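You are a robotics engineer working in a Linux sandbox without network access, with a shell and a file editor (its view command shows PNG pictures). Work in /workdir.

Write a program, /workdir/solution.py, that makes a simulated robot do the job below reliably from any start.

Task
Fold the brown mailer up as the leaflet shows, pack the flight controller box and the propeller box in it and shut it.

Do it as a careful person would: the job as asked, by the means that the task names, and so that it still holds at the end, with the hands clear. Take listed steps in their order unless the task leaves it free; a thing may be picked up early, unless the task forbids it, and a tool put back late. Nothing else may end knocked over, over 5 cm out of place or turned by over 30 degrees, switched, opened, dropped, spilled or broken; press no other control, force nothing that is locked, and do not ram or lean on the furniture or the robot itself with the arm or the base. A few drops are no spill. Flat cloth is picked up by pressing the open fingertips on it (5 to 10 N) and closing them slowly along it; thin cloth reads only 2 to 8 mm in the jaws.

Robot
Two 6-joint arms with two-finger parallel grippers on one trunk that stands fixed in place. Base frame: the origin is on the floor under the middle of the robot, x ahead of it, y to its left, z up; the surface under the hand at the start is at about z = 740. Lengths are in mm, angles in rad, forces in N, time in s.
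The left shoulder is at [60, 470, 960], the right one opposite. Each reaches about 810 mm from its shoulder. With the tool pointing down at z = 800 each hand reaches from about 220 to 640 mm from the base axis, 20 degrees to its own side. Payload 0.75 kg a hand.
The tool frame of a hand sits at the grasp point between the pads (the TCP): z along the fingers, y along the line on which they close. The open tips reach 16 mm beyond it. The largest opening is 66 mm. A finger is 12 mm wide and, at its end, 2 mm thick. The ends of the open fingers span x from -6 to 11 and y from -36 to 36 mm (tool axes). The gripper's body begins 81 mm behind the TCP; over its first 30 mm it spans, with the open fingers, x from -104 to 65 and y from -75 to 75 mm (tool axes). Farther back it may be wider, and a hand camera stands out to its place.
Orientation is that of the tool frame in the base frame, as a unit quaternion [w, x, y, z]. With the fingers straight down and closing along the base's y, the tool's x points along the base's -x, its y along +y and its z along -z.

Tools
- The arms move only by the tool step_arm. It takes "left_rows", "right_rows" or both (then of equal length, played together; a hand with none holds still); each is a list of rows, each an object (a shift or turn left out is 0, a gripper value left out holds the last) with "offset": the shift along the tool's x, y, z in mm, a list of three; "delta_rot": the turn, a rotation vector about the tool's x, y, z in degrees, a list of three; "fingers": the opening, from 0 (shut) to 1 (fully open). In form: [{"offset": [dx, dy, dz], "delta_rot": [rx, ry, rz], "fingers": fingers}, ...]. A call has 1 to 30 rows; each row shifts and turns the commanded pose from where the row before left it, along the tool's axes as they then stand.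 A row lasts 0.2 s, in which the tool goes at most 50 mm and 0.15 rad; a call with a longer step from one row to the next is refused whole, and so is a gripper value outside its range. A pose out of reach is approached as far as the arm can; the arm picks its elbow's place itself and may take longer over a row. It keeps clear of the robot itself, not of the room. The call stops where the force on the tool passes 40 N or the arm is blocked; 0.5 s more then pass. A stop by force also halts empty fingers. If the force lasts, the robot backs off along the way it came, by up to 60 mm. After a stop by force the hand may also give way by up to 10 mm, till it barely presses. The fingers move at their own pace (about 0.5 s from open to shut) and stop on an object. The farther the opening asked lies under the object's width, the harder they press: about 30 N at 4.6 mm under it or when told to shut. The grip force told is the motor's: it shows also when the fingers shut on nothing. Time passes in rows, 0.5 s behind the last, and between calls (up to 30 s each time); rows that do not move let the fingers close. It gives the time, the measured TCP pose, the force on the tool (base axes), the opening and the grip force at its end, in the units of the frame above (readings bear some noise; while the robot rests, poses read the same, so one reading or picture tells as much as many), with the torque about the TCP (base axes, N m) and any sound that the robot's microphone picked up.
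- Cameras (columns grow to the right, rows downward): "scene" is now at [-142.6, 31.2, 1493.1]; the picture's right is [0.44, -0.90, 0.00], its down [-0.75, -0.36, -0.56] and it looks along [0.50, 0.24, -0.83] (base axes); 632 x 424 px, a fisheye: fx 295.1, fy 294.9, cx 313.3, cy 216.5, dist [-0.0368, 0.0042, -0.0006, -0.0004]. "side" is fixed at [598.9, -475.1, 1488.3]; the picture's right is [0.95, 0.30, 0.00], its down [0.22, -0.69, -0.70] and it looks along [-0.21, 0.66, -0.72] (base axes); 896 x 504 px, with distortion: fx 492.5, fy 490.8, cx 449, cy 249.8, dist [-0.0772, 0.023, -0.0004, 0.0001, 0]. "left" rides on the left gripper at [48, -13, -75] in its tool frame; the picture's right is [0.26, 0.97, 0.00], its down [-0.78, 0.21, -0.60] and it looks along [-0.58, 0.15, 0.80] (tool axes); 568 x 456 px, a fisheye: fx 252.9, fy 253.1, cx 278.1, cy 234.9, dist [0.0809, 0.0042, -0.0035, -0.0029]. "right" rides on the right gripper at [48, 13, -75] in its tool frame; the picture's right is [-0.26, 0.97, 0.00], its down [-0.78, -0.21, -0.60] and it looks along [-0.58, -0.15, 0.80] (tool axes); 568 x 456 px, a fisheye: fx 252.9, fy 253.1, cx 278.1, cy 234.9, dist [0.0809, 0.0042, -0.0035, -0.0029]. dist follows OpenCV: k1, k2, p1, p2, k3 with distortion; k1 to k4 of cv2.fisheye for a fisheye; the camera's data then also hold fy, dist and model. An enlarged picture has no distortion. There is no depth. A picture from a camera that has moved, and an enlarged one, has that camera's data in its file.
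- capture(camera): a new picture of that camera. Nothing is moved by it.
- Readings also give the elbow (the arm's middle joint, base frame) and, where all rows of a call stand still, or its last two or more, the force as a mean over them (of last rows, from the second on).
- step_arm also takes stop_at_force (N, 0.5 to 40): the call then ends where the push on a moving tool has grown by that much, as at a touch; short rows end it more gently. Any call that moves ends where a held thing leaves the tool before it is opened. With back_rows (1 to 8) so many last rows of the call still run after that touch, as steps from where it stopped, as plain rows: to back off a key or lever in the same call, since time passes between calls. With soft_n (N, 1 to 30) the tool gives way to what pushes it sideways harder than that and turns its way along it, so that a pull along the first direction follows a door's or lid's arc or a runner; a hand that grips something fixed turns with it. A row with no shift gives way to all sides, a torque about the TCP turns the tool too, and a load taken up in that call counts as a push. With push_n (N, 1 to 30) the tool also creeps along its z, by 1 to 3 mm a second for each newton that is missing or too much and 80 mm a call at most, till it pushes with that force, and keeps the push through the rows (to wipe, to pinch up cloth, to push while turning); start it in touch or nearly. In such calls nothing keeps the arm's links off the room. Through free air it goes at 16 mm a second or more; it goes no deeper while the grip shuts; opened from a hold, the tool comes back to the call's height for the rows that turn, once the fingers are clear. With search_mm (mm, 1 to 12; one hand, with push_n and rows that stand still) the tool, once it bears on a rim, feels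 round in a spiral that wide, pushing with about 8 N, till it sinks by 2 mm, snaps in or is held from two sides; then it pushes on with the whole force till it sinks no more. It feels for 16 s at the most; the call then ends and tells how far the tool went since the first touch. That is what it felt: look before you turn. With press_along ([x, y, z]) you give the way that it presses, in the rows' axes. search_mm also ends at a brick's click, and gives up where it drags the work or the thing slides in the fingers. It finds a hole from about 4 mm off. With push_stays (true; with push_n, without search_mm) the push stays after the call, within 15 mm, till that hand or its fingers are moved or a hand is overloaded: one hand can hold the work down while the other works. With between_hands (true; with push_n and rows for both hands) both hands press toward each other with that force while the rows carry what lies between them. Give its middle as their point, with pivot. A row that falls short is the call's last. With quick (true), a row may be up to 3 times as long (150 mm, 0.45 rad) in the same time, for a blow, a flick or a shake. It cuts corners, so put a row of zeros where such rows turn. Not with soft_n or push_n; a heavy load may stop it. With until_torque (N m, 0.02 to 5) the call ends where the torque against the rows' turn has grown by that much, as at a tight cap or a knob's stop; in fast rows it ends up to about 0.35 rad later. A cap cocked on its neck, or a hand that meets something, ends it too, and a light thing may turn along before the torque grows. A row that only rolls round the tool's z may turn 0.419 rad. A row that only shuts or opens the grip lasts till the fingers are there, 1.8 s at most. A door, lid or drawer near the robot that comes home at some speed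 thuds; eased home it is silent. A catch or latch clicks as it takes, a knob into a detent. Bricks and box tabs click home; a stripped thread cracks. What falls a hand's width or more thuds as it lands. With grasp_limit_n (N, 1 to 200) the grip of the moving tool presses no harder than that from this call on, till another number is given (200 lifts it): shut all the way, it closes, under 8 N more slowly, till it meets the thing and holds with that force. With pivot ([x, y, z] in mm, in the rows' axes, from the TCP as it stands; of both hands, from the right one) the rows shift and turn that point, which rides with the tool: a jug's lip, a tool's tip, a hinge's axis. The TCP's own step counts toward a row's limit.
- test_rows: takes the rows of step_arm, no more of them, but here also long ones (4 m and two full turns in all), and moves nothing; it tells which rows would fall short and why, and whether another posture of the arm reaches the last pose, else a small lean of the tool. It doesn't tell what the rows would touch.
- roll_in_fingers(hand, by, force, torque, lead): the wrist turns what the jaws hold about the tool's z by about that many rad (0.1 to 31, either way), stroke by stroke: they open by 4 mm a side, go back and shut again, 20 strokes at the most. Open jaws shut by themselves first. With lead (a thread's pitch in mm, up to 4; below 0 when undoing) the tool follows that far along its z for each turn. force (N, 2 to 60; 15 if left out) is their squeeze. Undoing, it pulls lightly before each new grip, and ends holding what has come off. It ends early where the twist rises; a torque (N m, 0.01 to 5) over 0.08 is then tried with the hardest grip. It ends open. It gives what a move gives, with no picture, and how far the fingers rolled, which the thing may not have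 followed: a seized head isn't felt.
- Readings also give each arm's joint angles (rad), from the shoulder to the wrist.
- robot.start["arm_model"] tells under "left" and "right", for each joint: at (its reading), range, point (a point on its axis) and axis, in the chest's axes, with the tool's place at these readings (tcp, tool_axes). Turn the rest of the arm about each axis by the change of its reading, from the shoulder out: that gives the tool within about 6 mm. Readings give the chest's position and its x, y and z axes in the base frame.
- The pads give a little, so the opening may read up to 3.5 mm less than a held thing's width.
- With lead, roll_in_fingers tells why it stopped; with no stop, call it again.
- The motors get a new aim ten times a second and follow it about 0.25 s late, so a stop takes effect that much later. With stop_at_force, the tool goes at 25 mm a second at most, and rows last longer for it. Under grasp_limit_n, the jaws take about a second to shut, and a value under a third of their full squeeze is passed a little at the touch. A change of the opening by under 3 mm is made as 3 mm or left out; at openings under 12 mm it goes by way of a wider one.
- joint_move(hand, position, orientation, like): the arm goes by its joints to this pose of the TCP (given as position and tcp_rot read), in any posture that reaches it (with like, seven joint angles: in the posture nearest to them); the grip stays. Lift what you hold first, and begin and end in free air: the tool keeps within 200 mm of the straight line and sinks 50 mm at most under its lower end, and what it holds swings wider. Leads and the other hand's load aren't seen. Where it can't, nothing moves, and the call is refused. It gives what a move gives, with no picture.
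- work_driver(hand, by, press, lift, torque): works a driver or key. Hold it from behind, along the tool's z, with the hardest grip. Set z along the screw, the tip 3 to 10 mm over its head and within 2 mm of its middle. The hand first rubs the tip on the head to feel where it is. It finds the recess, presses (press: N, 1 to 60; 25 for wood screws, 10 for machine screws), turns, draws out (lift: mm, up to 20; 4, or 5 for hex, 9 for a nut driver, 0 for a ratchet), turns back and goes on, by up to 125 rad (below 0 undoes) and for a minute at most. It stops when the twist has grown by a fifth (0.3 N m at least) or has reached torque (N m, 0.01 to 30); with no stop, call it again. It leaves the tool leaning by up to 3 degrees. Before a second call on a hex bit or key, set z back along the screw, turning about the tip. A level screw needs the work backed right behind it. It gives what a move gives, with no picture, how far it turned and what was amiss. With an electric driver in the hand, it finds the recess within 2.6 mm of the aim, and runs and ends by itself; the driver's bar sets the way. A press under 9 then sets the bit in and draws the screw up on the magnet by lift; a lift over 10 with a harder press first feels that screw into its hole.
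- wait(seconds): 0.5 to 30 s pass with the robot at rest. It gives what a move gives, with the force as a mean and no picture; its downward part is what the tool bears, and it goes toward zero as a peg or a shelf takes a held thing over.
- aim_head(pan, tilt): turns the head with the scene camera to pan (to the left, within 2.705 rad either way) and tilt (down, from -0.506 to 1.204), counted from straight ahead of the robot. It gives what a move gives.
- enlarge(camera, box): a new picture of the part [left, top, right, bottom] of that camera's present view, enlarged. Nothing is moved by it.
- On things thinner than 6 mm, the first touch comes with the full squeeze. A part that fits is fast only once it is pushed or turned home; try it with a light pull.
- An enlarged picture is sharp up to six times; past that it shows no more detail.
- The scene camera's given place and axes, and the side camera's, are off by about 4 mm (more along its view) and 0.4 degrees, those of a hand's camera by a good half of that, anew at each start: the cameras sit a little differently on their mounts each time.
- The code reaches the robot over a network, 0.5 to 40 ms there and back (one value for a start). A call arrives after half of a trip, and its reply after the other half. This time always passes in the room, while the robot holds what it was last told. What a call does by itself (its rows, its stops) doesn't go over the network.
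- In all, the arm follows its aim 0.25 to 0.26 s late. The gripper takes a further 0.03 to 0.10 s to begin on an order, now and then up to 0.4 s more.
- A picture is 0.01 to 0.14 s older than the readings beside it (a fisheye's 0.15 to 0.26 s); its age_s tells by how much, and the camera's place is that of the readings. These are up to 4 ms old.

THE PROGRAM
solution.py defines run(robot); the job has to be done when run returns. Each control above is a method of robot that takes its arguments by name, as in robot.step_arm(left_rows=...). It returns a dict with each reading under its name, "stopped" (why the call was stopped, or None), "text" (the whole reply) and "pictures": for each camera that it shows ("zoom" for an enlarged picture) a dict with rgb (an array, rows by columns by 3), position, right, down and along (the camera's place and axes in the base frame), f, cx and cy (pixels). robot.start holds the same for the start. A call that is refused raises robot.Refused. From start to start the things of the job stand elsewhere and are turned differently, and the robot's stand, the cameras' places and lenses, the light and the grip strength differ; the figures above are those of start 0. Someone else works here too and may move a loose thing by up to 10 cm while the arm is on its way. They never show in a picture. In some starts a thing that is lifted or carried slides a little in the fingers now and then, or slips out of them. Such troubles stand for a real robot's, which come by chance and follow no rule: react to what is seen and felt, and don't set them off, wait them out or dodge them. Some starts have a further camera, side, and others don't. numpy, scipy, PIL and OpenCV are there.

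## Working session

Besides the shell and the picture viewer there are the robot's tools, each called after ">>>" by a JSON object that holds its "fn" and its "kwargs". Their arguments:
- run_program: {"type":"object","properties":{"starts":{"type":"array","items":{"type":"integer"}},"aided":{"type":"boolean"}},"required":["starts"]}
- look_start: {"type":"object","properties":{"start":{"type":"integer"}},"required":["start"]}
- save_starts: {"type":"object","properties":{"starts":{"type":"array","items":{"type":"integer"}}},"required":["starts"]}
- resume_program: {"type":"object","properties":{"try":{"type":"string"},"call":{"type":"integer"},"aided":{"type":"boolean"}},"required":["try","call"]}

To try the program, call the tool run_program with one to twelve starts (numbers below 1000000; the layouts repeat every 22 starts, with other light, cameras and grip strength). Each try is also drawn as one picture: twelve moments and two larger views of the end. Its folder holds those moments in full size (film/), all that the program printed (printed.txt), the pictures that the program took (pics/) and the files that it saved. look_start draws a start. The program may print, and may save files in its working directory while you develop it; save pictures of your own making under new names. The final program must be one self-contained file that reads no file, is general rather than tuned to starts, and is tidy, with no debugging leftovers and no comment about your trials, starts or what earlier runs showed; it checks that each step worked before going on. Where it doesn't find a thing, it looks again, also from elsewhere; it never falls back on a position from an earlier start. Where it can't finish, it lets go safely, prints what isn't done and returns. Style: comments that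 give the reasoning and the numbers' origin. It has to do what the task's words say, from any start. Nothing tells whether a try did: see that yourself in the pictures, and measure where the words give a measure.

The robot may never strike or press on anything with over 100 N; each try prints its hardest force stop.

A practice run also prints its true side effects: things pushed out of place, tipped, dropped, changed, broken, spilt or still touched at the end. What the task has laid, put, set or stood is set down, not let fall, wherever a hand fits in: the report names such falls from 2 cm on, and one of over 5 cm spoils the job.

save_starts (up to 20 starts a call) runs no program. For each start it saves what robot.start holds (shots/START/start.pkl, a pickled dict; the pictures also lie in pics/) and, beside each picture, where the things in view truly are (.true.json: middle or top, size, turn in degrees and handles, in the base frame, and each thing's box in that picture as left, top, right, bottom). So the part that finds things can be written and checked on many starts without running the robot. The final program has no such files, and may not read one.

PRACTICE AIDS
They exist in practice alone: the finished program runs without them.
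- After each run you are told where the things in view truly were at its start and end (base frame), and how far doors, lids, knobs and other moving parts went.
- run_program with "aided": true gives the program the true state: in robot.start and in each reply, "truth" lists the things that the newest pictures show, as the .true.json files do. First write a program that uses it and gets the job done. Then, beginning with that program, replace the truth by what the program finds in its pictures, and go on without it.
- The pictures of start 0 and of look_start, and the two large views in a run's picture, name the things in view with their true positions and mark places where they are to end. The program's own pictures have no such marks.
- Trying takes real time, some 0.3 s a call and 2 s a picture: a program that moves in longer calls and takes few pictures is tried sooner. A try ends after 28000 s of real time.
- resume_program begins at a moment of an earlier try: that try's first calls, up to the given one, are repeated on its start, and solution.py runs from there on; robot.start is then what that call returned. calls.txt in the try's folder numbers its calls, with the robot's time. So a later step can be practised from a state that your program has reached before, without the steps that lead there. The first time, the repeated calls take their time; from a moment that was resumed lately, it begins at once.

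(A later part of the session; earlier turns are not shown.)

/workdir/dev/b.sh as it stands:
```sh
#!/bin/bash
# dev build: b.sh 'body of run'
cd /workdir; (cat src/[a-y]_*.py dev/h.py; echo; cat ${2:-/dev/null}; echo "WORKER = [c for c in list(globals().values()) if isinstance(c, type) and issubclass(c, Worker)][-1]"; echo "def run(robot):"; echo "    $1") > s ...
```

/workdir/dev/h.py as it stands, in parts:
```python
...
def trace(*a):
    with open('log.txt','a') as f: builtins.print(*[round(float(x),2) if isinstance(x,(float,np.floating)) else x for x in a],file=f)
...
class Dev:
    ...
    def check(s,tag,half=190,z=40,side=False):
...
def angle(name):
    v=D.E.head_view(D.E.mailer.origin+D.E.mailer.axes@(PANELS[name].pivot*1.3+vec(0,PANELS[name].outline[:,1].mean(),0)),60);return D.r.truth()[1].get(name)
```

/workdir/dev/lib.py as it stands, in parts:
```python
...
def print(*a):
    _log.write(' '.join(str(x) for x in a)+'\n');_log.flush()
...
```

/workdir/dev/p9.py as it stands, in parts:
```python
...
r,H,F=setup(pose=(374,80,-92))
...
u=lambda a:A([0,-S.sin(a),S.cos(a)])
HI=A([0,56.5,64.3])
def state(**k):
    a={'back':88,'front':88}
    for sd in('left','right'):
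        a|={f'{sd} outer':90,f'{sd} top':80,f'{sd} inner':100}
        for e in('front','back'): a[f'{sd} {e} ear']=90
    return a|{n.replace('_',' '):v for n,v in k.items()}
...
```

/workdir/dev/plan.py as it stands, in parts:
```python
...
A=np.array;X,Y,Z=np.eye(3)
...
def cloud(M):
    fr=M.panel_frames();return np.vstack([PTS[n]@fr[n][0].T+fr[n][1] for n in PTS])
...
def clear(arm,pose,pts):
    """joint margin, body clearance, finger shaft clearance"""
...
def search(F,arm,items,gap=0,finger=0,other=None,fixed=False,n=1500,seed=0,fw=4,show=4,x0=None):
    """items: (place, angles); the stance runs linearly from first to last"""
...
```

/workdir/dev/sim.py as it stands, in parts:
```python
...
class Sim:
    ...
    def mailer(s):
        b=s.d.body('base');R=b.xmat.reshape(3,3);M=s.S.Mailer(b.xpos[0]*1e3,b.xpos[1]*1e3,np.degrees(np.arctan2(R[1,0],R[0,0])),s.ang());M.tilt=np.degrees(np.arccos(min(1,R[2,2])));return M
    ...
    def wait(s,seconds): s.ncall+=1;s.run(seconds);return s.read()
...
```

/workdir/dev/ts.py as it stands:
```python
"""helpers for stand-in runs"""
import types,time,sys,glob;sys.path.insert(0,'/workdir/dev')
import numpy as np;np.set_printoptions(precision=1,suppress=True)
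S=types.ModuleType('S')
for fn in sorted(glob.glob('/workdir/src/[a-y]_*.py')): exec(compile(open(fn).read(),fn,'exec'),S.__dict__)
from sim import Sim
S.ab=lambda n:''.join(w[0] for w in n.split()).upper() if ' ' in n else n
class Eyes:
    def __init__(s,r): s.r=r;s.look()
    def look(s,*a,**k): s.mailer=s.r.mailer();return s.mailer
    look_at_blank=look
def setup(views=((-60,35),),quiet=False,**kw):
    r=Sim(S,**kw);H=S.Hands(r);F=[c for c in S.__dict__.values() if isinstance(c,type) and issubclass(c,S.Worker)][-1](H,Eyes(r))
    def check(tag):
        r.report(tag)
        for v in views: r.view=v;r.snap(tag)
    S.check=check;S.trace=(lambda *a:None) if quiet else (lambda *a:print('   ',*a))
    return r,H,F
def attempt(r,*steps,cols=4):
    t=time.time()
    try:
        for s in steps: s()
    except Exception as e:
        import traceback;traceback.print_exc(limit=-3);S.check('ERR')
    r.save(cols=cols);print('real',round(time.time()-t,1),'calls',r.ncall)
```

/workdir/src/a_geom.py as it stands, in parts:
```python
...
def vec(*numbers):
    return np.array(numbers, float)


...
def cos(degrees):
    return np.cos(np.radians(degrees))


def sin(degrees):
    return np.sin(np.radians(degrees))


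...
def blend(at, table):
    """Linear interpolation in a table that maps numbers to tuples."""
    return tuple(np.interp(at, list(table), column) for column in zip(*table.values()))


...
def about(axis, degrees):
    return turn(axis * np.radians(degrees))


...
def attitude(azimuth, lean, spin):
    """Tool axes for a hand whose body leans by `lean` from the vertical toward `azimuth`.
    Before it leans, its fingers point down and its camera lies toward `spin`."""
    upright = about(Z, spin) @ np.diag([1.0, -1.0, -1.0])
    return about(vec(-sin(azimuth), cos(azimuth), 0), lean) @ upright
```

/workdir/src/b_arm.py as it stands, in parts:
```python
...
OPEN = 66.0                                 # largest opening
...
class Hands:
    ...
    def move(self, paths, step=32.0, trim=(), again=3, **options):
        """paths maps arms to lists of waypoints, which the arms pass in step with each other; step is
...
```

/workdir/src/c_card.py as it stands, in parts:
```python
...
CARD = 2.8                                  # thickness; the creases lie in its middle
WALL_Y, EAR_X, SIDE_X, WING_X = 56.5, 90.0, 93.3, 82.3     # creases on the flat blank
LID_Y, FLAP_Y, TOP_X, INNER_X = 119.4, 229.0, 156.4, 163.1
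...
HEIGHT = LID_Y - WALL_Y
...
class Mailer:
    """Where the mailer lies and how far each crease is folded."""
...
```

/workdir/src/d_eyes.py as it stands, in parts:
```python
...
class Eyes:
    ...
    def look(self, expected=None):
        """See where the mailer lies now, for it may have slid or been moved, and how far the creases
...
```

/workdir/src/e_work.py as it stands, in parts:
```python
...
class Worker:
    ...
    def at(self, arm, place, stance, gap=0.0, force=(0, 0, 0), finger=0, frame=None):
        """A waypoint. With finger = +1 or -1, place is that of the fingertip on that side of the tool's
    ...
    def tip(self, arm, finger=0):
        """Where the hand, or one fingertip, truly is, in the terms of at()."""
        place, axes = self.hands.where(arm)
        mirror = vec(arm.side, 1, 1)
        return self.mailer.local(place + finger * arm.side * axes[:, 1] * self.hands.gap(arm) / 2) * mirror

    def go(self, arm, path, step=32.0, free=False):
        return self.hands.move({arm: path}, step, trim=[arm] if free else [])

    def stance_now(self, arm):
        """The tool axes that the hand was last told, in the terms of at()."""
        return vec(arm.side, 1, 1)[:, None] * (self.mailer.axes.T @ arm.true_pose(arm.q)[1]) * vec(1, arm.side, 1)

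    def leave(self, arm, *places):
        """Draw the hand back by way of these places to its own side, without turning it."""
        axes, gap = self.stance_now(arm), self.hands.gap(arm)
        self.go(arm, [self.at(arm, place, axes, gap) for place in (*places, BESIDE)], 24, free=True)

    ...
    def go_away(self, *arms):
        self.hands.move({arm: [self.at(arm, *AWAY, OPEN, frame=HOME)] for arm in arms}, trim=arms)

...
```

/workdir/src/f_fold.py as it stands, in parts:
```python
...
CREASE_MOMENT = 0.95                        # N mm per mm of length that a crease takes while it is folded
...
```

View /workdir/runs/043_start7/film.png

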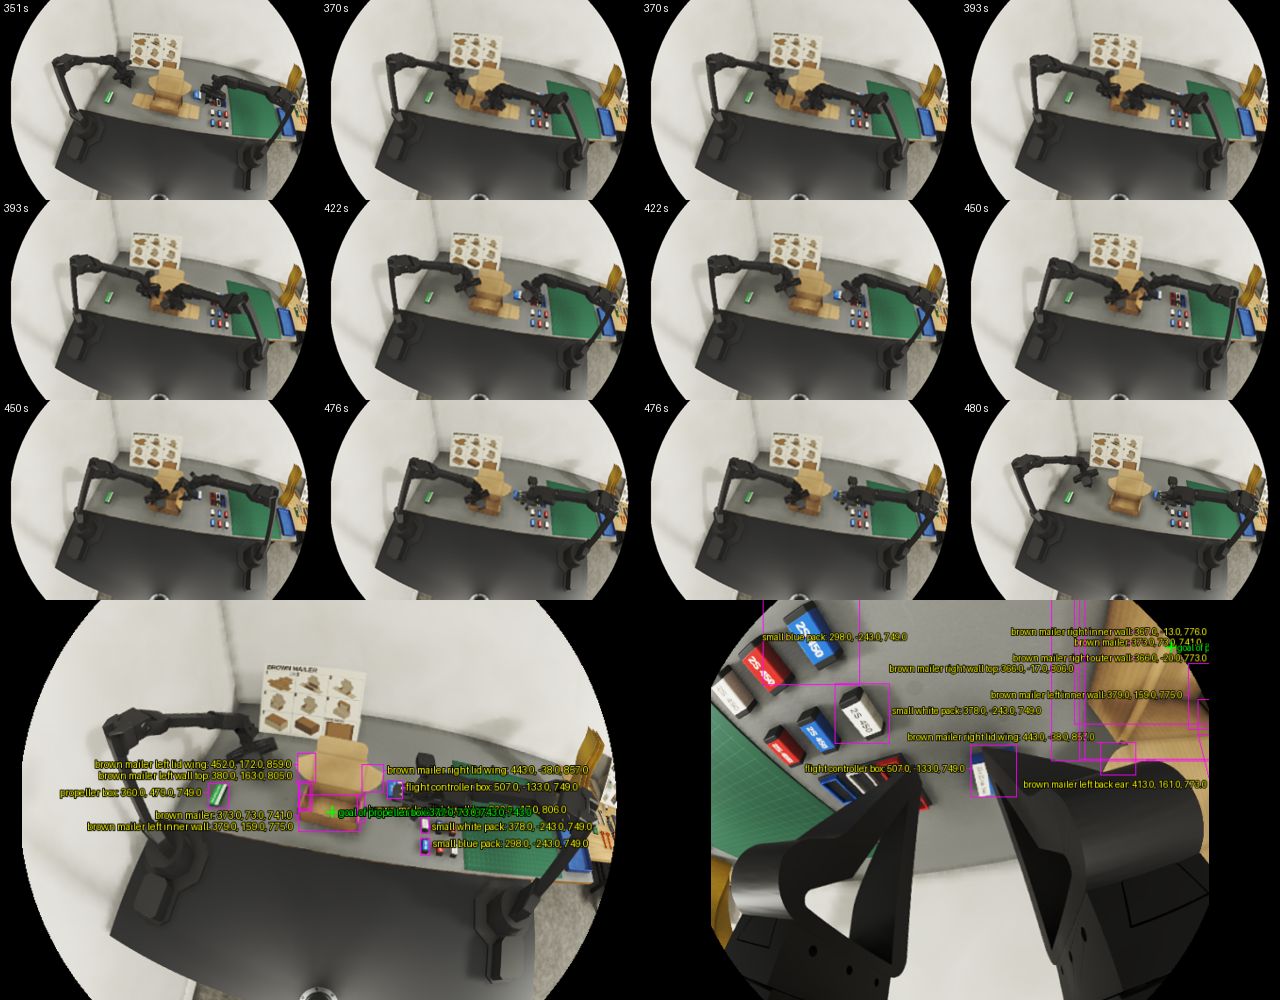

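```bash
cd /workdir/dev; cat > p11.py <<'E'
from p9 import *
def wedge(th,ph,l,rho,side,x=0,gap=None,lean=None):
    rear=HI+l*u(th)-1.4*u(th+90)+x*X;front=HI+109.6*u(th)+rho*u(th+ph)-1.4*u(th+ph+90)+x*X
    ch=front-rear
    g=np.linalg.norm(ch) if gap is None else gap
    ln=np.degrees(np.arctan2(-ch[2],-ch[1])) if lean is None else lean
    return rear,g,ln
def axes(lean,side,spin):
    return S.about(X,lean)@S.about(Y,side)@S.attitude(0,0,spin)
path=[(-15,72,98,None,66,-30),(10,72,98,None,66,-28),(30,72,88,None,66,-15),(48,72,72,None,66,-5),(48,95,72,36,None,None),(48,120,72,32,None,None),(70,120,72,30,None,None),(70,105,72,None,66,15),(90,90,80,None,66,5)]
for arm in (L,R):
  for spin,fing in((0,1),(0,-1),(180,1)):
   for side,x in((15,15),(30,25)):
    print(arm.name,spin,side,x,fing)
    for th,ph,l,rho,gap,lean in path:
        rear,g,ln=wedge(th,ph,l,rho or 0,side,x,gap,lean);ax=axes(ln,side,spin)
        if fing*ax[1,1]<0: break
        c=cloud(S.Mailer(374,80,-92,state(lid=max(th,0),flap=ph,left_wing=92,right_wing=92)))
        jm,b,f,q=clear(arm,F.at(arm,rear,ax,g,finger=fing),c);print(f'   {th} {ph} gap {g:.0f} lean {ln:.0f} jm{jm:.2f} b{b:.0f} f{f:.0f}',None if q is None else np.round(q,1))
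print('hold')
for arm in(R,L):
  search(F,arm,[(A([93,0,67]),state(lid=t,flap=72,left_wing=92,right_wing=92)) for t in(-10,20,45,70)],fixed=True,n=500,show=5,fw=2)
E
timeout 300 python3 p11.py
```

```text
left 0 15 15 1
left 0 30 25 1
left 0 15 15 -1
   -15 72 gap 66 lean -30 jm0.32 b65 f14 [ 0.6  0.9  0.6  0.5  1.9 -0.9]
   10 72 gap 66 lean -28 jm0.52 b63 f4 [ 0.6  0.7  1.   0.5  1.6 -0.9]
   30 72 gap 66 lean -15 jm0.91 b55 f5 [ 0.7  0.5  1.4  0.4  1.3 -1. ]
   48 72 gap 66 lean -5 jm0.85 b44 f7 [ 0.8  0.4  1.6  0.3  1.  -0.9]
   48 95 gap 52 lean 4 jm0.67 b40 f6 [ 0.8  0.4  1.7  0.2  0.8 -0.9]
   48 120 gap 38 lean 11 jm0.55 b38 f5 [ 0.9  0.4  1.8  0.1  0.7 -0.8]
   70 120 gap 37 lean 30 jm0.24 b39 f6 [ 1.   0.4  2.  -0.9  0.4  0.1]
   70 105 gap 66 lean 15 jm0.37 b46 f8 [ 1.   0.4  1.9 -0.1  0.5 -0.6]
   90 90 gap 66 lean 5 jm0.47 b49 f11 [ 0.9  0.4  1.9  0.2  0.6 -0.8]
left 0 30 25 -1
   -15 72 gap 66 lean -30 jm0.62 b54 f10 [ 0.5  0.7  1.1  0.7  1.6 -1. ]
   10 72 gap 66 lean -28 jm0.76 b55 f4 [ 0.6  0.6  1.4  0.7  1.4 -1.1]
   30 72 gap 66 lean -15 jm0.94 b46 f3 [ 0.6  0.4  1.7  0.7  1.1 -1.2]
   48 72 gap 66 lean -5 jm0.66 b35 f8 [ 0.7  0.3  1.9  0.7  0.8 -1.3]
   48 95 gap 52 lean 4 jm0.47 b32 f6 [ 0.7  0.3  1.9  0.7  0.6 -1.4]
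   48 120 gap 38 lean 11 jm0.34 b30 f5 [ 0.8  0.3  2.   0.7  0.5 -1.4]
   70 120 gap 37 lean 30 jm-0.10 b31 f6 [ 0.9  0.3  2.2 -3.1  0.1  2.3]
   70 105 gap 66 lean 15 jm0.12 b37 f8 [ 0.8  0.3  2.1  0.9  0.2 -1.6]
   90 90 gap 66 lean 5 jm0.28 b49 f8 [ 0.8  0.4  2.1  0.9  0.4 -1.6]
left 180 15 15 1
   -15 72 gap 66 lean -30 jm0.32 b78 f14 [0.6 0.9 0.6 0.5 1.9 2.3]
   10 72 gap 66 lean -28 jm0.52 b69 f4 [0.6 0.7 1.  0.5 1.6 2.2]
   30 72 gap 66 lean -15 jm0.84 b63 f5 [0.7 0.5 1.4 0.4 1.3 2.2]
   48 72 gap 66 lean -5 jm0.83 b56 f7 [0.8 0.4 1.6 0.3 1.  2.2]
   48 95 gap 52 lean 4 jm0.67 b52 f6 [0.8 0.4 1.7 0.2 0.8 2.3]
   48 120 gap 38 lean 11 jm0.55 b50 f5 [0.9 0.4 1.8 0.1 0.7 2.3]
   70 120 gap 37 lean 30 jm-0.01 b41 f6 [ 1.   0.4  2.  -0.9  0.4 -3. ]
   70 105 gap 66 lean 15 jm0.37 b48 f8 [ 1.   0.4  1.9 -0.1  0.5  2.5]
   90 90 gap 66 lean 5 jm0.47 b50 f10 [0.9 0.4 1.9 0.2 0.6 2.3]
left 180 30 25 1
   -15 72 gap 66 lean -30 jm0.62 b64 f9 [0.5 0.7 1.1 0.7 1.6 2.1]
   10 72 gap 66 lean -28 jm0.76 b55 f4 [0.6 0.6 1.4 0.7 1.4 2. ]
   30 72 gap 66 lean -15 jm0.94 b49 f3 [0.6 0.4 1.7 0.7 1.1 1.9]
   48 72 gap 66 lean -5 jm0.66 b42 f7 [0.7 0.3 1.9 0.7 0.8 1.8]
   48 95 gap 52 lean 4 jm0.47 b38 f6 [0.7 0.3 1.9 0.7 0.6 1.7]
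   48 120 gap 38 lean 11 jm0.34 b36 f5 [0.8 0.3 2.  0.7 0.5 1.7]
   70 120 gap 37 lean 30 jm-0.10 b38 f6 [ 0.9  0.3  2.2 -3.1  0.1 -0.9]
   70 105 gap 66 lean 15 jm0.12 b44 f8 [0.8 0.3 2.1 0.9 0.2 1.5]
   90 90 gap 66 lean 5 jm0.28 b50 f8 [0.8 0.4 2.1 0.9 0.4 1.5]
right 0 15 15 1
right 0 30 25 1
right 0 15 15 -1
   -15 72 gap 66 lean -30 jm-1.00 b-50 f-50 None
   10 72 gap 66 lean -28 jm-1.00 b-50 f-50 None
   30 72 gap 66 lean -15 jm-0.00 b55 f4 [ 0.9  1.1  0.3  0.4  1.7 -0.5]
   48 72 gap 66 lean -5 jm0.53 b44 f7 [ 1.   0.9  0.8  0.2  1.3 -0.6]
   48 95 gap 52 lean 4 jm0.66 b40 f6 [ 1.1  0.8  1.   0.1  1.1 -0.5]
   48 120 gap 38 lean 11 jm0.73 b38 f5 [ 1.1  0.8  1.  -0.1  1.  -0.5]
   70 120 gap 37 lean 30 jm0.63 b38 f6 [ 1.2  0.8  1.3 -0.6  0.7 -0. ]
   70 105 gap 66 lean 15 jm0.73 b46 f8 [ 1.2  0.8  1.2 -0.2  0.9 -0.3]
   90 90 gap 66 lean 5 jm0.79 b46 f10 [ 1.1  0.8  1.1  0.   0.9 -0.5]
right 0 30 25 -1
   -15 72 gap 66 lean -30 jm-1.00 b-50 f-50 None
   10 72 gap 66 lean -28 jm0.29 b55 f4 [ 0.8  1.   0.6  0.7  1.5 -0.6]
   30 72 gap 66 lean -15 jm0.78 b46 f4 [ 0.9  0.7  1.1  0.6  1.1 -0.8]
   48 72 gap 66 lean -5 jm0.71 b35 f7 [ 1.   0.7  1.3  0.5  0.8 -0.8]
   48 95 gap 52 lean 4 jm0.55 b32 f6 [ 1.   0.6  1.4  0.3  0.7 -0.8]
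   48 120 gap 38 lean 11 jm0.46 b30 f5 [ 1.   0.6  1.4  0.2  0.6 -0.7]
   70 120 gap 37 lean 30 jm0.18 b31 f6 [ 1.1  0.6  1.6 -0.8  0.3  0.1]
   70 105 gap 66 lean 15 jm0.28 b37 f7 [ 1.1  0.6  1.5  0.   0.4 -0.5]
   90 90 gap 66 lean 5 jm0.37 b46 f6 [ 1.1  0.7  1.5  0.4  0.5 -0.8]
right 180 15 15 1
   -15 72 gap 66 lean -30 jm-1.00 b-50 f-50 None
   10 72 gap 66 lean -28 jm-1.00 b-50 f-50 None
   30 72 gap 66 lean -15 jm-0.00 b63 f4 [0.9 1.1 0.3 0.4 1.7 2.6]
   48 72 gap 66 lean -5 jm0.44 b56 f7 [1.  0.9 0.8 0.2 1.3 2.6]
   48 95 gap 52 lean 4 jm0.39 b52 f6 [1.1 0.8 1.  0.1 1.1 2.6]
   48 120 gap 38 lean 11 jm0.34 b50 f5 [ 1.1  0.8  1.  -0.1  1.   2.7]
   70 120 gap 37 lean 30 jm-0.09 b38 f6 [ 1.2  0.8  1.3 -0.6  0.7  3.1]
   70 105 gap 66 lean 15 jm0.20 b44 f8 [ 1.2  0.8  1.2 -0.2  0.9  2.8]
   90 90 gap 66 lean 5 jm0.33 b45 f10 [1.1 0.8 1.1 0.  0.9 2.7]
right 180 30 25 1
   -15 72 gap 66 lean -30 jm-1.00 b-50 f-50 None
   10 72 gap 66 lean -28 jm0.29 b55 f4 [0.8 1.  0.6 0.7 1.5 2.5]
   30 72 gap 66 lean -15 jm0.66 b49 f4 [0.9 0.7 1.1 0.6 1.1 2.4]
   48 72 gap 66 lean -5 jm0.70 b42 f7 [1.  0.7 1.3 0.5 0.8 2.3]
   48 95 gap 52 lean 4 jm0.55 b38 f6 [1.  0.6 1.4 0.3 0.7 2.4]
   48 120 gap 38 lean 11 jm0.46 b36 f5 [1.  0.6 1.4 0.2 0.6 2.4]
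   70 120 gap 37 lean 30 jm0.02 b38 f6 [ 1.1  0.6  1.6 -0.8  0.3 -3. ]
   70 105 gap 66 lean 15 jm0.28 b44 f7 [1.1 0.6 1.5 0.  0.4 2.6]
   90 90 gap 66 lean 5 jm0.37 b45 f6 [1.1 0.7 1.5 0.4 0.5 2.4]
hold
  score 26.2 [ -7.  47. -74.] 
  score 26.2 [11. 70. 23.] 
  score 26.2 [  7.  63. -83.] 
  score 26.2 [  12.   58. -125.] 
  score 26.2 [-11.  47. -20.] 
      [ -7.  47. -74.] jm 0.30 body 47 finger 13.9 [ 0.81  0.58  1.83  1.54  0.42 -0.81]
      [ -7.  47. -74.] jm 0.30 body 31 finger 13.4 [ 0.81  0.58  1.83  1.54  0.42 -0.81]
      [ -7.  47. -74.] jm 0.30 body 43 finger 13.9 [ 0.81  0.58  1.83  1.54  0.42 -0.81]
      [ -7.  47. -74.] jm 0.30 body 66 finger 11.8 [ 0.81  0.58  1.83  1.54  0.42 -0.81]
  score 26.2 [ -7.  47. -74.] 
  score 26.2 [  7.  63. -83.] 
  score 26.2 [  12.   58. -125.] 
  score 26.2 [-11.  47. -20.] 
  score 26.2 [-13.  55. -58.] 
      [ -7.  47. -74.] jm 0.56 body 47 finger 13.9 [ 0.44  0.41  2.17  1.49  0.68 -1.17]
      [ -7.  47. -74.] jm 0.56 body 31 finger 13.4 [ 0.44  0.41  2.17  1.49  0.68 -1.17]
      [ -7.  47. -74.] jm 0.56 body 43 finger 13.9 [ 0.44  0.41  2.17  1.49  0.68 -1.17]
      [ -7.  47. -74.] jm 0.56 body 66 finger 11.8 [ 0.44  0.41  2.17  1.49  0.68 -1.17]
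```

```bash
cd /workdir; cat > src/g_lid.py <<'E'


HINGE, LID = vec(0, WALL_Y, HEIGHT + CARD / 2), FLAP_Y - LID_Y      # the lid's crease on the tray, and its length
ALOFT = (235, 40, 200)                      # here a level hand can turn without sweeping the table


def slope(degrees):
    """The direction of a panel that is tipped forward from the upright by this angle."""
    return vec(0, -sin(degrees), cos(degrees))


class Closer(Folder):
    """Folds the lid's flap and wings and tucks them in."""

    def on_flap(self, arm, lid, flap, gap=0, back=0, push=0):
        """The hand that pinches the flap from the side. It points a little toward the lid, so that its
        body passes the wing. A push along the lid keeps the light tray from sliding."""
        along = slope(lid + flap)
        z, y = -cos(10) * X - sin(10) * along, -slope(lid + flap + 90)
        place = HINGE + LID * slope(lid) + 38 * along + 55 * X - back * z
        return self.at(arm, place, np.array([np.cross(y, z), y, z]).T, gap, -push * slope(lid))

    def rise(self, arm):
        self.go(arm, [self.at(arm, ALOFT, self.stance_now(arm), self.hands.gap(arm))], free=True)

    def take_flap(self, arm):
        """Pinch the flap and stand the lid upright."""
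        lid, flap = self.mailer.angles["lid"], self.mailer.angles["flap"]
        self.rise(arm)
        self.go(arm, [self.on_flap(arm, lid, flap, 44, back) for back in (170, 50)], 28, free=True)
        self.go(arm, [self.on_flap(arm, lid, flap, 44)], 12, free=True)
        self.hands.move({arm: [self.on_flap(arm, lid, flap)] * 6}, grasp_limit_n=40)
        check("pinched")
        self.go(arm, [self.on_flap(arm, a, flap, push=p) for a, p in zip(np.linspace(lid, -4, 4), (2, 4, 6, 7))], 8)

    def drop_flap(self, arm, flap):
        self.go(arm, [self.on_flap(arm, -4, flap)], 8)
        self.go(arm, [self.on_flap(arm, -4, flap, 36)] * 4 + [self.on_flap(arm, -4, flap, 36, back) for back in (50, 170)], 16, free=True)

    def fold_flap(self, arm):
        self.take_flap(arm)
        check("upright")
        self.go(arm, [self.on_flap(arm, np.interp(a, (70, 128), (-4, -14)), a, push=7) for a in np.linspace(0, 128, 15)], 10)
        check("128")
        self.hands.wait(5)
        self.go(arm, [self.on_flap(arm, np.interp(a, (70, 128), (-4, -14)), a, push=7) for a in np.linspace(128, 72, 7)], 10)
        check("72")

    def fold_wing(self, arm, dwell=4):
        """Shut fingers take the wing round until it nearly meets the lid, which the other hand holds."""
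        stances = {20: (22, 85, -68), 95: (0, 85, -90), 170: (-14, 88, -104)}
        root = HINGE + 62 * slope(-4) + WING_X * X

        def pose(angle, radius=42, load=0):
            along, inward = cos(angle) * X + sin(angle) * slope(86), -sin(angle) * X + cos(angle) * slope(86)
            place = root + radius * along + np.interp(angle, (90, 150), (-4, 0)) * inward
            return self.at(arm, place, blend(angle, stances), 0, load * CREASE_MOMENT * 100 / radius * inward)

        self.rise(arm)
        self.go(arm, [self.at(arm, ALOFT, stances[20]), pose(-18, 110), pose(-38, 60), pose(-38)], 24, free=True)
        self.go(arm, [pose(angle, load=1) for angle in range(-20, 171, 10)], 10)
        check("wing170")
        self.hands.wait(dwell)
        self.go(arm, [pose(angle) for angle in (150, 130, 110, 90, 70)] + [pose(40, 60), pose(15, 150)], 14, free=True)
        check("wing")

    def fold_lid_parts(self):
        self.fold_flap(self.right)
        self.fold_wing(self.left)
        self.drop_flap(self.right, 72)
        check("dropped")
        self.eyes.look({"flap": 72, "lid": -4, "left wing": 95})
        self.take_flap(self.left)
        self.fold_wing(self.right)
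        self.drop_flap(self.left, self.mailer.angles["flap"])
        check("dropped")
        self.eyes.look({"flap": 72, "lid": -4, "right wing": 95})

    def tuck(self):
        """One finger bears on the lid and the other on the flap, so the opening sets the flap's angle."""
        arm, holder, holding = self.left, self.right, (0, 38, 0)
        self.rise(holder)
        self.go(holder, [self.at(holder, place, holding) for place in (ALOFT, (130, -30, 110), (92, -30, 80))], 24, free=True)
        self.go(holder, [self.at(holder, (92, -30, HINGE[2] + 3), holding, force=-6 * Z)], 5)
        touch = self.tip(holder)
        trace("hold", touch)
        self.go(holder, [self.at(holder, touch, holding, force=-12 * Z)])
        self.eyes.look()

        def pose(lid, length, lean=0, gap=OPEN, flap=None, lift=0, push=0):
            rear = HINGE + length * slope(lid) - CARD / 2 * slope(lid + 90) + 10 * X
            if flap:
                chord = HINGE + LID * slope(lid) + 31 * slope(lid + flap) - CARD / 2 * slope(lid + flap + 90) + 10 * X - rear
                gap, lean = np.linalg.norm(chord), np.degrees(np.arctan2(-chord[2], -chord[1]))
            return self.at(arm, rear + lift * Z, about(X, lean) @ attitude(0, 8, 0), gap, push * slope(lid + 90), finger=-1)

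        start = self.mailer.angles["lid"] - 8
        self.rise(arm)
        self.go(arm, [self.at(arm, ALOFT, (0, 30, 0), OPEN), self.at(arm, (110, 30, 235), (40, 25, 0), OPEN),
                      pose(start, 135, -30, lift=10), pose(start, 98, -30)], 20, free=True)
        self.go(arm, [pose(a, *blend(a, {10: (98, -28), 30: (88, -15), 48: (72, -5)}), push=1.5) for a in (5, 15, 25, 32, 40, 48)], 8)
        check("48")
        self.go(arm, [pose(48, 72, flap=a, push=1.5) for a in (85, 97, 109, 120, 120)], 6)
        check("bent")
        self.go(arm, [pose(a, 72, flap=120, push=1.5) for a in (54, 60, 66, 72)], 5)
        check("72")
        self.go(arm, [pose(72, 72, 15, push=2)] * 3, 6)
        check("opened")
        self.go(arm, [pose(80, 76, 10, push=4), pose(91, 80, 5, push=8)], 4)
        check("shut")
        self.hands.wait(10)
        self.go(arm, [pose(91, 80, 5, lift=h) for h in (0, 10, 70)], 8, free=True)
        check("off")
        self.leave(arm, (120, 0, 150))
        self.leave(holder, (95, -30, 85), (130, -30, 110))
        check("end")
E
dev/b.sh "Dev(robot,1800,'/workdir/runs/041_start7/st_fold_ears.pkl').do('roll_left','roll_right','fold_lid_parts','tuck')"; sed -n 1,200p dev/sim.py | head -160
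```

```text
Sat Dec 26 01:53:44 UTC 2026
"""Local MuJoCo stand-in for the robot and the blank, to plan motions and clearances."""
import sys,numpy as np,mujoco,cv2
from scipy.spatial.transform import Rotation as Rot
from scipy.spatial import ConvexHull
def f(v,k=1e-3): return ' '.join('%.6g'%(x*k) for x in np.ravel(v))
class Sim:
    class Refused(Exception): pass
    def __init__(s,S,pose=(375,90,-90),angles=None,rest=None,kc=1.0,mu=1.0,mut=.45,seed=0,zero_err=0,neg=-90,boxes=None,hands=None,fixed=True):
        s.S=S;s.rng=np.random.default_rng(seed);A=np.array;assets=[];s.neg=neg
        def hull(name,pts,cls,extra=''):
            assets.append(f'<mesh name="{name}" vertex="{f(pts)}"/>');return f'<geom name="{name}" type="mesh" mesh="{name}" class="{cls}" {extra}/>'
        def box(name,lo,hi,cls):
            lo,hi=A(lo,float),A(hi,float);return f'<geom name="{name}" type="box" pos="{f((lo+hi)/2)}" size="{f(abs(hi-lo)/2)}" class="{cls}"/>'
        s.len={}
        def panel(n):
            p=S.PANELS[n];o=p.outline.copy()
            if n.endswith('inner'): o[:,0]=np.clip(o[:,0],-224,224)
            if n=='base': j='' if fixed else '<freejoint name="free"/>'
            else:
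                out=np.cross(S.Z,p.axis)[:2];d=(o-p.pivot[:2])@out;L=np.ptp(o[abs(d)<.1]@p.axis[:2]);s.len[n]=L
                k=kc*1.5e-3*57.3*L/180
                j=f'<joint name="{n}" pos="{f(p.pivot)}" axis="{f(p.axis,1)}" stiffness="{k}" damping="{k*.03}" armature="2e-6" range="{neg} {172 if n[-3:]!="top" else 120}" solreflimit="0.004 1" solimplimit=".99 .999 .001"/>'
            lo,hi=o.min(0),o.max(0)
            if n in('base','front','back','lid') or n.endswith(('outer','top')): g=box('c '+n,[*lo,0],[*hi,2.8],'card')
            else: g=hull('c '+n,[(x,y,z) for x,y in o for z in(0,2.8)],'card')
            return j+g+''.join(f'<body name="{c}">{panel(c)}</body>' for c in S.PANELS if S.PANELS[c].parent==n)
        arms='';act=''
        for h,sg in(('left',-1),('right',1)):
            fing=''
            for k,t in enumerate((-1,1)):
                pts=[(x,t*y,z) for z,xs,ys in((0,(-6,5),(0,2)),(-4,(-6.5,5.5),(0,2.6)),(-58,(-28,21),(6,27)),(-69,(-32,24),(7.5,28)),(-92,(-24,14),(7.5,28))) for x in xs for y in ys]
                fing+=f'<body gravcomp="1"><joint name="{h}f{k}" type="slide" axis="0 {t} 0" range="-.002 .033" armature=".3" damping="60"/>{hull(f"{h} finger{k}",pts,"finger")}</body>'
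                act+=f'<position name="{h}f{k}" joint="{h}f{k}" kp="13000" forcerange="-30 30"/>'
            K=S.STIFFNESS;fr=K*A([4.5,12,8,2,1.7,3.8])/1000;arm=[.1,.3,.15,.03,.03,.005];dm=[9,35,16,3,6,.6]
            J=lambda i,ax:f'<joint name="{h}{i}" axis="{ax}" armature="{arm[i]}" damping="{dm[i]}" frictionloss="{fr[i]}" solreffriction="0.004 1" solimpfriction=".999 .9999 .001"/>'
            for i in range(6): act+=f'<position name="{h}{i}" joint="{h}{i}" kp="{K[i]}"/>'
            arms+=f'''<body gravcomp="1" pos="{f([60,-470*sg,960])}">{J(0,f"0 0 {sg}")}{J(1,"0 1 0")}<geom name="{h} upper" type="capsule" fromto="0 0 0 0 0 .3" size=".028" class="arm"/>
<body gravcomp="1" pos=".06 0 .3">{J(2,"0 1 0")}{J(3,f"0 0 {sg}")}<geom name="{h} forearm" type="capsule" fromto="0 0 0 0 0 .3" size=".03" class="arm"/>
<body gravcomp="1" pos="0 0 .3">{J(4,"0 1 0")}{J(5,f"0 0 {sg}")}<geom name="{h} wrist" type="capsule" fromto="0 0 0 0 0 .05" size=".03" class="arm"/>
<body name="{h}" gravcomp="1" pos="0 0 .216">{box(h+" rail",[-24,-76,-115],[14,76,-90],"arm")}{box(h+" motor",[-42,-30,-150],[20,30,-115],"arm")}{box(h+" d405",[-118,-21,-156],[-63,21,-112],"arm")}{box(h+" mount",[-70,-12,-150],[-40,12,-130],"arm")}
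{box(h+" fisheye",[36,13*sg-14,-112],[65,13*sg+14,-85],"arm")}{fing}</body></body></body></body>'''
        bx=''
        for i,(size,(x,y,a)) in enumerate(zip(((68,52,18),(92,40,18)),boxes or((520,-150,0),(450,480,0)))):
            bx+=f'<body name="box{i}" pos="{f([x,y,749.05])}" euler="0 0 {a}"><freejoint/><geom name="c box{i}" type="box" size="{f(A(size)/2)}" class="card" rgba=".2 {.4+.4*i} {.9-.6*i} 1" density="600"/></body>'
        xml=f'''<mujoco><option timestep="0.002" cone="elliptic" impratio="10" integrator="implicitfast" tolerance="1e-7" iterations="40"><flag multiccd="enable"/></option>
<default><geom solref="0.004 1" solimp=".99 .999 .0005" friction="{mut}"/><default class="card"><geom density="160" rgba=".8 .62 .38 1"/></default>
<default class="arm"><geom density="500" rgba=".35 .35 .4 1"/></default><default class="finger"><geom density="500" friction="{mu}" rgba=".2 .3 .6 1"/></default><default class="room"><geom rgba=".6 .6 .6 1"/></default></default>
<worldbody>{box("table",[228-60*0,-900,700],[900,700,740],"room")}{box("plate",[-200,-420,780],[170,420,833],"room")}{box("packs",[236,-360,740],[392,-169,758],"room")}
<body name="base" pos="{f([pose[0],pose[1],740.02])}" euler="0 0 {pose[2]}">{panel("base")}</body>{arms}{bx}</worldbody><asset>{"".join(assets)}</asset><actuator>{act}</actuator>
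<equality>{"".join(f'<joint joint1="{h}f0" joint2="{h}f1" solref="0.004 1" solimp=".99 .999 .001"/>' for h in("left","right"))}</equality>
<contact>{"".join(f'<exclude body1="{h} outer" body2="{h} inner"/>' for h in("left","right"))}</contact></mujoco>'''
        s.m=m=mujoco.MjModel.from_xml_string(xml);s.d=d=mujoco.MjData(m)
        s.gn=[m.geom(i).name for i in range(m.ngeom)]
        for i,n in enumerate(s.gn):
            if n.startswith('left '): m.geom_contype[i]=2;m.geom_conaffinity[i]=1|4
            elif n.startswith('right '): m.geom_contype[i]=4;m.geom_conaffinity[i]=1|2
            g=m.geom_bodyid==b;m.body_contype[b]=np.bitwise_or.reduce(m.geom_contype[g]);m.body_conaffinity[b]=np.bitwise_or.reduce(m.geom_conaffinity[g])
        s.ci=A([m.joint(n).qposadr[0] for n in S.CREASES]);s.rest=A([(rest or angles or {}).get(n,0.) for n in S.CREASES],float)
        d.qpos[s.ci]=np.radians([(angles or {}).get(n,0) for n in S.CREASES])
        s.top=np.where(s.rest>1,np.maximum(s.rest/.58,s.rest/.62+16),0);s.cj=A([m.joint(n).id for n in S.CREASES]);s.cd=m.jnt_dofadr[s.cj];s.My=A([s.len[n] for n in S.CREASES])*.95e-3*kc
        s.arm={};s.cmd={};s.qi={};s.ai={};s.zero={};s.fing={};s.aim={}
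        for h,p in(('left',(380,350,1000)),('right',(300,-60,980))):
            a=S.Arm.__new__(S.Arm);a.name=h;a.side=1 if h=='right' else -1;a.shoulder=A([60,-470*a.side,960.]);s.arm[h]=a
            s.cmd[h]=(A(p,float),np.diag([-1.,1,-1]));q=a.solve(*s.cmd[h]);s.qi[h]=[m.joint(f'{h}{i}').qposadr[0] for i in range(6)];s.ai[h]=[m.actuator(f'{h}{i}').id for i in range(6)]
            s.zero[h]=s.rng.normal(size=6)*A([1.5,1.5,2,4,4,6])/1000*zero_err;d.qpos[s.qi[h]]=q;s.aim[h]=q;s.setq(h,q);s.fing[h]=33.
            for k in(0,1): d.joint(f'{h}f{k}').qpos=.033;d.actuator(f'{h}f{k}').ctrl=.033
        s.fgoal=dict(s.fing);s.hits={};s.near={};s.frames=[];s.film=0;s.view=(-60,35);s.latched=set();s.ncall=0;s.peak=0
        s.body=[i for i,n in enumerate(s.gn) if n.startswith(('left ','right ')) and 'finger' not in n and 'upper' not in n]
        s.run(.6);s.start=s.read()
    def setq(s,h,q): s.d.ctrl[s.ai[h]]=q+s.zero[h]+s.S.SAG*s.arm[h].chain(q)[3]/1000
    def ang(s): return dict(zip(s.S.CREASES,np.degrees(s.d.qpos[s.ci])))
    def mailer(s):
        b=s.d.body('base');R=b.xmat.reshape(3,3);M=s.S.Mailer(b.xpos[0]*1e3,b.xpos[1]*1e3,np.degrees(np.arctan2(R[1,0],R[0,0])),s.ang());M.tilt=np.degrees(np.arccos(min(1,R[2,2])));return M
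    def tick(s):
        m,d=s.m,s.d;a=np.degrees(d.qpos[s.ci])
        s.rest=np.maximum(s.rest,np.minimum(.52*a,.62*(a-16)));s.rest+=np.maximum(0,np.minimum(.61*a,.7*(a-16))-s.rest)*.02/5
        s.top=np.maximum(s.top,abs(a));back=np.maximum(8,s.top-np.maximum(0,np.minimum(.52*s.top,.62*(s.top-16))))
        s.rest=np.minimum(s.rest,a+back);m.qpos_spring[s.ci]=np.radians(s.rest);k=s.My/np.radians(back);m.jnt_stiffness[s.cj]=k;m.dof_damping[s.cd]=k*.03
        A=s.ang()
        for h in s.fing:
            s.fing[h]+=np.clip(s.fgoal[h]-s.fing[h],-1.3,1.3)
            for k in(0,1): d.actuator(f'{h}f{k}').ctrl=s.fing[h]/1000
            if h not in s.latched and A[h+' top']+A[h+' inner']>174 and abs(A[h+' outer']-90)<6:
                s.latched.add(h);print('   [click',h,']')
                for n in('outer','top','inner'): m.jnt_range[m.joint(f'{h} {n}').id]=np.radians([89.5,90.5])
        mujoco.mj_step(m,d,10)
        for i in range(d.ncon):
            c=d.contact[i];n1,n2=s.gn[c.geom1],s.gn[c.geom2]
            for x,y in((n1,n2),(n2,n1)):
                if x.startswith(('left ','right ')):
                    F=np.zeros(6);mujoco.mj_contactForce(m,d,i,F);k=(x.replace('finger0','f').replace('finger1','f'),y);s.hits[k]=max(s.hits.get(k,0),F[0]);break
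        s.n=getattr(s,'n',0)+1
        if s.n%15==0:
            for i in s.body:
                for j in np.nonzero(np.linalg.norm(d.geom_xpos-d.geom_xpos[i],axis=1)-m.geom_rbound-m.geom_rbound[i]<.012)[0]:
                    if s.gn[j][:5]!=s.gn[i][:5]:
                        e=mujoco.mj_geomDistance(m,d,i,j,.012,None)*1e3
                        if e<11.9: k=(s.gn[i],s.gn[j]);s.near[k]=min(s.near.get(k,99),e)
        if s.film and s.n%int(s.film*50)==0: s.snap()
    def run(s,T):
        for _ in range(int(round(T/.02))): s.tick()
    def force(s,h):
        q=s.d.qpos[s.qi[h]];J=s.arm[h].chain(q)[2].copy();J[:3]/=1000;tau=s.d.actuator_force[s.ai[h]]
        return -np.linalg.solve(J@J.T+1e-5*np.eye(6),J@tau)[:3]
    def read(s,stopped=None):
        r={'stopped':stopped,'text':'','time_s':s.d.time,'pictures':{}}
        for h,a in s.arm.items():
            q=s.d.qpos[s.qi[h]]-s.zero[h];P,R=a.chain(q)[:2];x=Rot.from_matrix(R).as_quat()
            r.update({h+'_position':(P-16*R[:,2]).round(1).tolist(),h+'_tcp_rot':x[[3,0,1,2]].round(3).tolist(),h+'_joint angles':np.insert(q,2,0).round(3).tolist(),h+'_contact_force':s.force(h).round(1).tolist(),
              h+'_finger_gap':round(2e3*s.d.joint(h+'f0').qpos[0],1),h+'_finger_force':0})
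        return r
    def step_arm(s,left_rows=None,right_rows=None,**kw):
        s.ncall+=1;rows={h:r for h,r in(('left',left_rows),('right',right_rows)) if r};n=len(next(iter(rows.values())));assert n<=30
        for k in range(n):
            q0=dict(s.aim)
            for h,rr in rows.items():
                r=rr[k];o=np.array(r.get('offset',[0,0,0]));w=np.radians(r.get('delta_rot',[0,0,0]))
                if np.linalg.norm(o)>50 or np.linalg.norm(w)>.15: raise s.Refused(f'{h} row {k} {r}')
                P,R=s.cmd[h];R1=R@Rot.from_rotvec(w).as_matrix();s.cmd[h]=(P-16*R[:,2]+R@o+16*R1[:,2],R1);q=s.arm[h].solve(*s.cmd[h])
                if q is None or q[1]>1.2217 or abs(q[5])>3.054 or q[4]>2.199: print('   [out of reach]',h,q);q=s.aim[h] if q is None else q
                if np.abs(q-s.aim[h]).max()>.5: print('   [joint jump]',h,q-s.aim[h])
                s.aim[h]=q
                if 'fingers' in r: s.fgoal[h]=33*r['fingers'] if r['fingers']>0 else -1.
            for i in range(1,11):
                for h in rows: s.setq(h,q0[h]+(s.aim[h]-q0[h])*i/10)
                s.tick()
            for h in rows:
                F=np.linalg.norm(s.force(h));
                if max([v for k_,v in s.hits.items() if k_[0].startswith(h)]+[0])>25: s.peak=max(s.peak,F)
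        s.run(.5);return s.read()
    def wait(s,seconds): s.ncall+=1;s.run(seconds);return s.read()
    def aim_head(s,**k): s.ncall+=1;return s.read()
    def report(s,tag=''):
        M=s.mailer();ab=lambda n:''.join(w[0] for w in n.split()).upper() if ' ' in n else n
        print(f'[{tag}] t{s.d.time:.0f} M({M.origin[0]:.0f},{M.origin[1]:.0f},{M.heading:.0f}) tilt{M.tilt:.0f}',' '.join(f'{ab(n)}={a:.0f}/{r:.0f}' for (n,a),r in zip(M.angles.items(),s.rest) if abs(a)>2 or r>2))
        if s.hits: print('      hits',', '.join(f'{a}~{b.replace("c ","")} {v:.1f}' for (a,b),v in s.hits.items() if v>.02))
        if s.near: print('      NEAR',', '.join(f'{a}~{b.replace("c ","")} {v:.0f}' for (a,b),v in s.near.items()))
        s.hits={};s.near={}
    def snap(s,tag='',W=300,H=240,half=210):
        m,d=s.m,s.d;az,el=np.radians(s.view);M=s.mailer();az+=np.radians(-90);c=(M.origin+[0,0,80])/1e3
        v=np.array([np.cos(az)*np.cos(el),np.sin(az)*np.cos(el),np.sin(el)]);eye=c+v*1.5;r=np.cross([0,0,1],v);r/=np.linalg.norm(r);u=np.cross(v,r)
        x,y=np.meshgrid(np.linspace(-1,1,W),np.linspace(1,-1,H)*H/W);D=-v+(x[...,None]*r+y[...,None]*u)*half/1500;D/=np.linalg.norm(D,axis=2,keepdims=True)
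        gid=np.zeros(W*H,np.int32);dist=np.zeros(W*H);nrm=np.zeros(W*H*3);m.geom_group[[i for i,n in enumerate(s.gn) if n.endswith(('plate','upper','forearm'))]]=1
        mujoco.mj_multiRay(m,d,eye,D.ravel(),np.array([1,0,0,0,0,0],np.uint8),1,-1,gid,dist,nrm,W*H,10)
        sh=.45+.55*np.abs(nrm.reshape(-1,3)@np.array([.3,.45,.84]));im=np.where(gid[:,None]>=0,m.geom_rgba[gid,2::-1]*sh[:,None],1).reshape(H,W,3)*255
        g=gid.reshape(H,W);e=(g!=np.roll(g,1,0))|(g!=np.roll(g,1,1));im[e]*=.5;im=im.astype(np.uint8).copy()
        cv2.putText(im,f'{d.time:.1f} {tag}',(4,14),0,.45,(0,0,255),1);s.frames.append(im)
    def save(s,path='/workdir/view/s.png',cols=4):
        F=s.frames
        if not F: return
        F=F+[F[0]*0]*(-len(F)%cols);cv2.imwrite(path,np.vstack([np.hstack(F[i:i+cols]) for i in range(0,len(F),cols)]))
```

```bash
cd /workdir/dev; cat > t6.py <<'E'
from ts import *
a={'back':88,'front':88,'lid':-18,'left wing':18}
for sd in('left','right'):
    a|={f'{sd} outer':90,f'{sd} top':90,f'{sd} inner':90}
    for e in('front','back'): a[f'{sd} {e} ear']=90
r,H,F=setup(pose=(374,80,-92),angles=a)
F.go_away(*F.arms);F.eyes.look()
attempt(r,F.fold_lid_parts,F.tuck,cols=5)
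E
timeout 500 python3 t6.py 2>&1 | cut -c1-330
```

```text
Traceback (most recent call last):
  File "/workdir/src/b_arm.py", line 172, in <genexpr>
    count = max(self.rows_needed(arm, goal, step) for arm, goal in goals.items())
                ~~~~~~~~~~~~~~~~^^^^^^^^^^^^^^^^^
  File "/workdir/src/b_arm.py", line 205, in rows_needed
    way = [arm.q] + arm.way_to(goal, np.arange(1, 9) / 8)
                    ~~~~~~~~~~^^^^^^^^^^^^^^^^^^^^^^^^^^^
  File "/workdir/src/b_arm.py", line 142, in way_to
    raise Trouble(f"the {self.name} hand cannot reach {np.round(pose.place)}")
S.Trouble: the left hand cannot reach [465.  87. 950.]
   [click left ]
   [click right ]
[pinched] t13 M(374,80,-92) tilt0 front=57/88 back=61/88 lid=-19/-18 LFE=90/90 LBE=88/90 LO=88/90 LT=88/90 LI=90/90 LW=18/18 RFE=90/90 RBE=88/90 RO=88/90 RT=89/90 RI=89/90
[upright] t15 M(374,80,-92) tilt0 front=56/88 back=61/88 lid=-19/-18 LFE=90/90 LBE=88/90 LO=88/90 LT=88/90 LI=89/90 LW=18/18 RFE=90/90 RBE=88/90 RO=88/90 RT=89/90 RI=89/90
[128] t21 M(374,80,-92) tilt0 front=53/88 back=61/88 lid=-19/-18 LFE=90/90 LBE=88/90 LO=88/90 LT=88/90 LI=89/90 LW=18/18 RFE=90/90 RBE=88/90 RO=88/90 RT=89/90 RI=89/90
[72] t30 M(374,80,-92) tilt0 front=48/88 back=61/88 lid=-19/-18 LFE=91/90 LBE=88/90 LO=88/90 LT=88/90 LI=89/90 LW=18/18 RFE=91/90 RBE=88/90 RO=88/90 RT=89/90 RI=89/90
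[wing170] t42 M(374,80,-92) tilt0 front=41/88 back=61/88 lid=-19/-18 LFE=91/90 LBE=89/90 LO=88/90 LT=88/90 LI=89/90 LW=18/18 RFE=91/90 RBE=89/90 RO=88/90 RT=89/90 RI=89/90
[wing] t50 M(374,80,-92) tilt0 front=8/84 back=61/88 lid=-19/-18 LFE=90/90 LBE=89/90 LO=89/90 LT=88/90 LI=91/90 LW=18/18 RFE=90/90 RBE=89/90 RO=89/90 RT=88/90 RI=91/90
[dropped] t55 M(374,80,-92) tilt0 front=8/84 back=61/88 lid=-19/-18 LFE=90/90 LBE=89/90 LO=89/90 LT=88/90 LI=90/90 LW=18/18 RFE=90/90 RBE=89/90 RO=89/90 RT=88/90 RI=90/90
[pinched] t64 M(374,80,-92) tilt0 front=8/84 back=61/88 lid=-19/-18 LFE=90/90 LBE=89/90 LO=89/90 LT=88/90 LI=91/90 LW=18/18 RFE=90/90 RBE=89/90 RO=89/90 RT=88/90 RI=91/90
[wing170] t75 M(374,80,-92) tilt0 front=8/84 back=61/88 lid=-19/-18 LFE=90/90 LBE=89/90 LO=89/90 LT=88/90 LI=91/90 LW=18/18 RFE=90/90 RBE=89/90 RO=89/90 RT=88/90 RI=91/90
[wing] t83 M(374,80,-92) tilt0 front=8/84 back=61/88 lid=-19/-18 LFE=90/90 LBE=89/90 LO=89/90 LT=88/90 LI=91/90 LW=18/18 RFE=90/90 RBE=89/90 RO=89/90 RT=88/90 RI=91/90
[dropped] t88 M(374,80,-92) tilt0 front=8/84 back=61/88 lid=-19/-18 LFE=90/90 LBE=89/90 LO=89/90 LT=88/90 LI=89/90 LW=18/18 RFE=90/90 RBE=89/90 RO=89/90 RT=88/90 RI=89/90
    hold [ 94.8 -31.5  65.9]
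[ERR] t97 M(374,80,-92) tilt0 front=8/84 back=61/88 lid=-19/-18 LFE=90/90 LBE=89/90 LO=89/90 LT=88/90 LI=90/90 LW=18/18 RFE=90/90 RBE=89/90 RO=89/90 RT=88/90 RI=90/90
      hits right f~right top 14.5
real 6.1 calls 33
```

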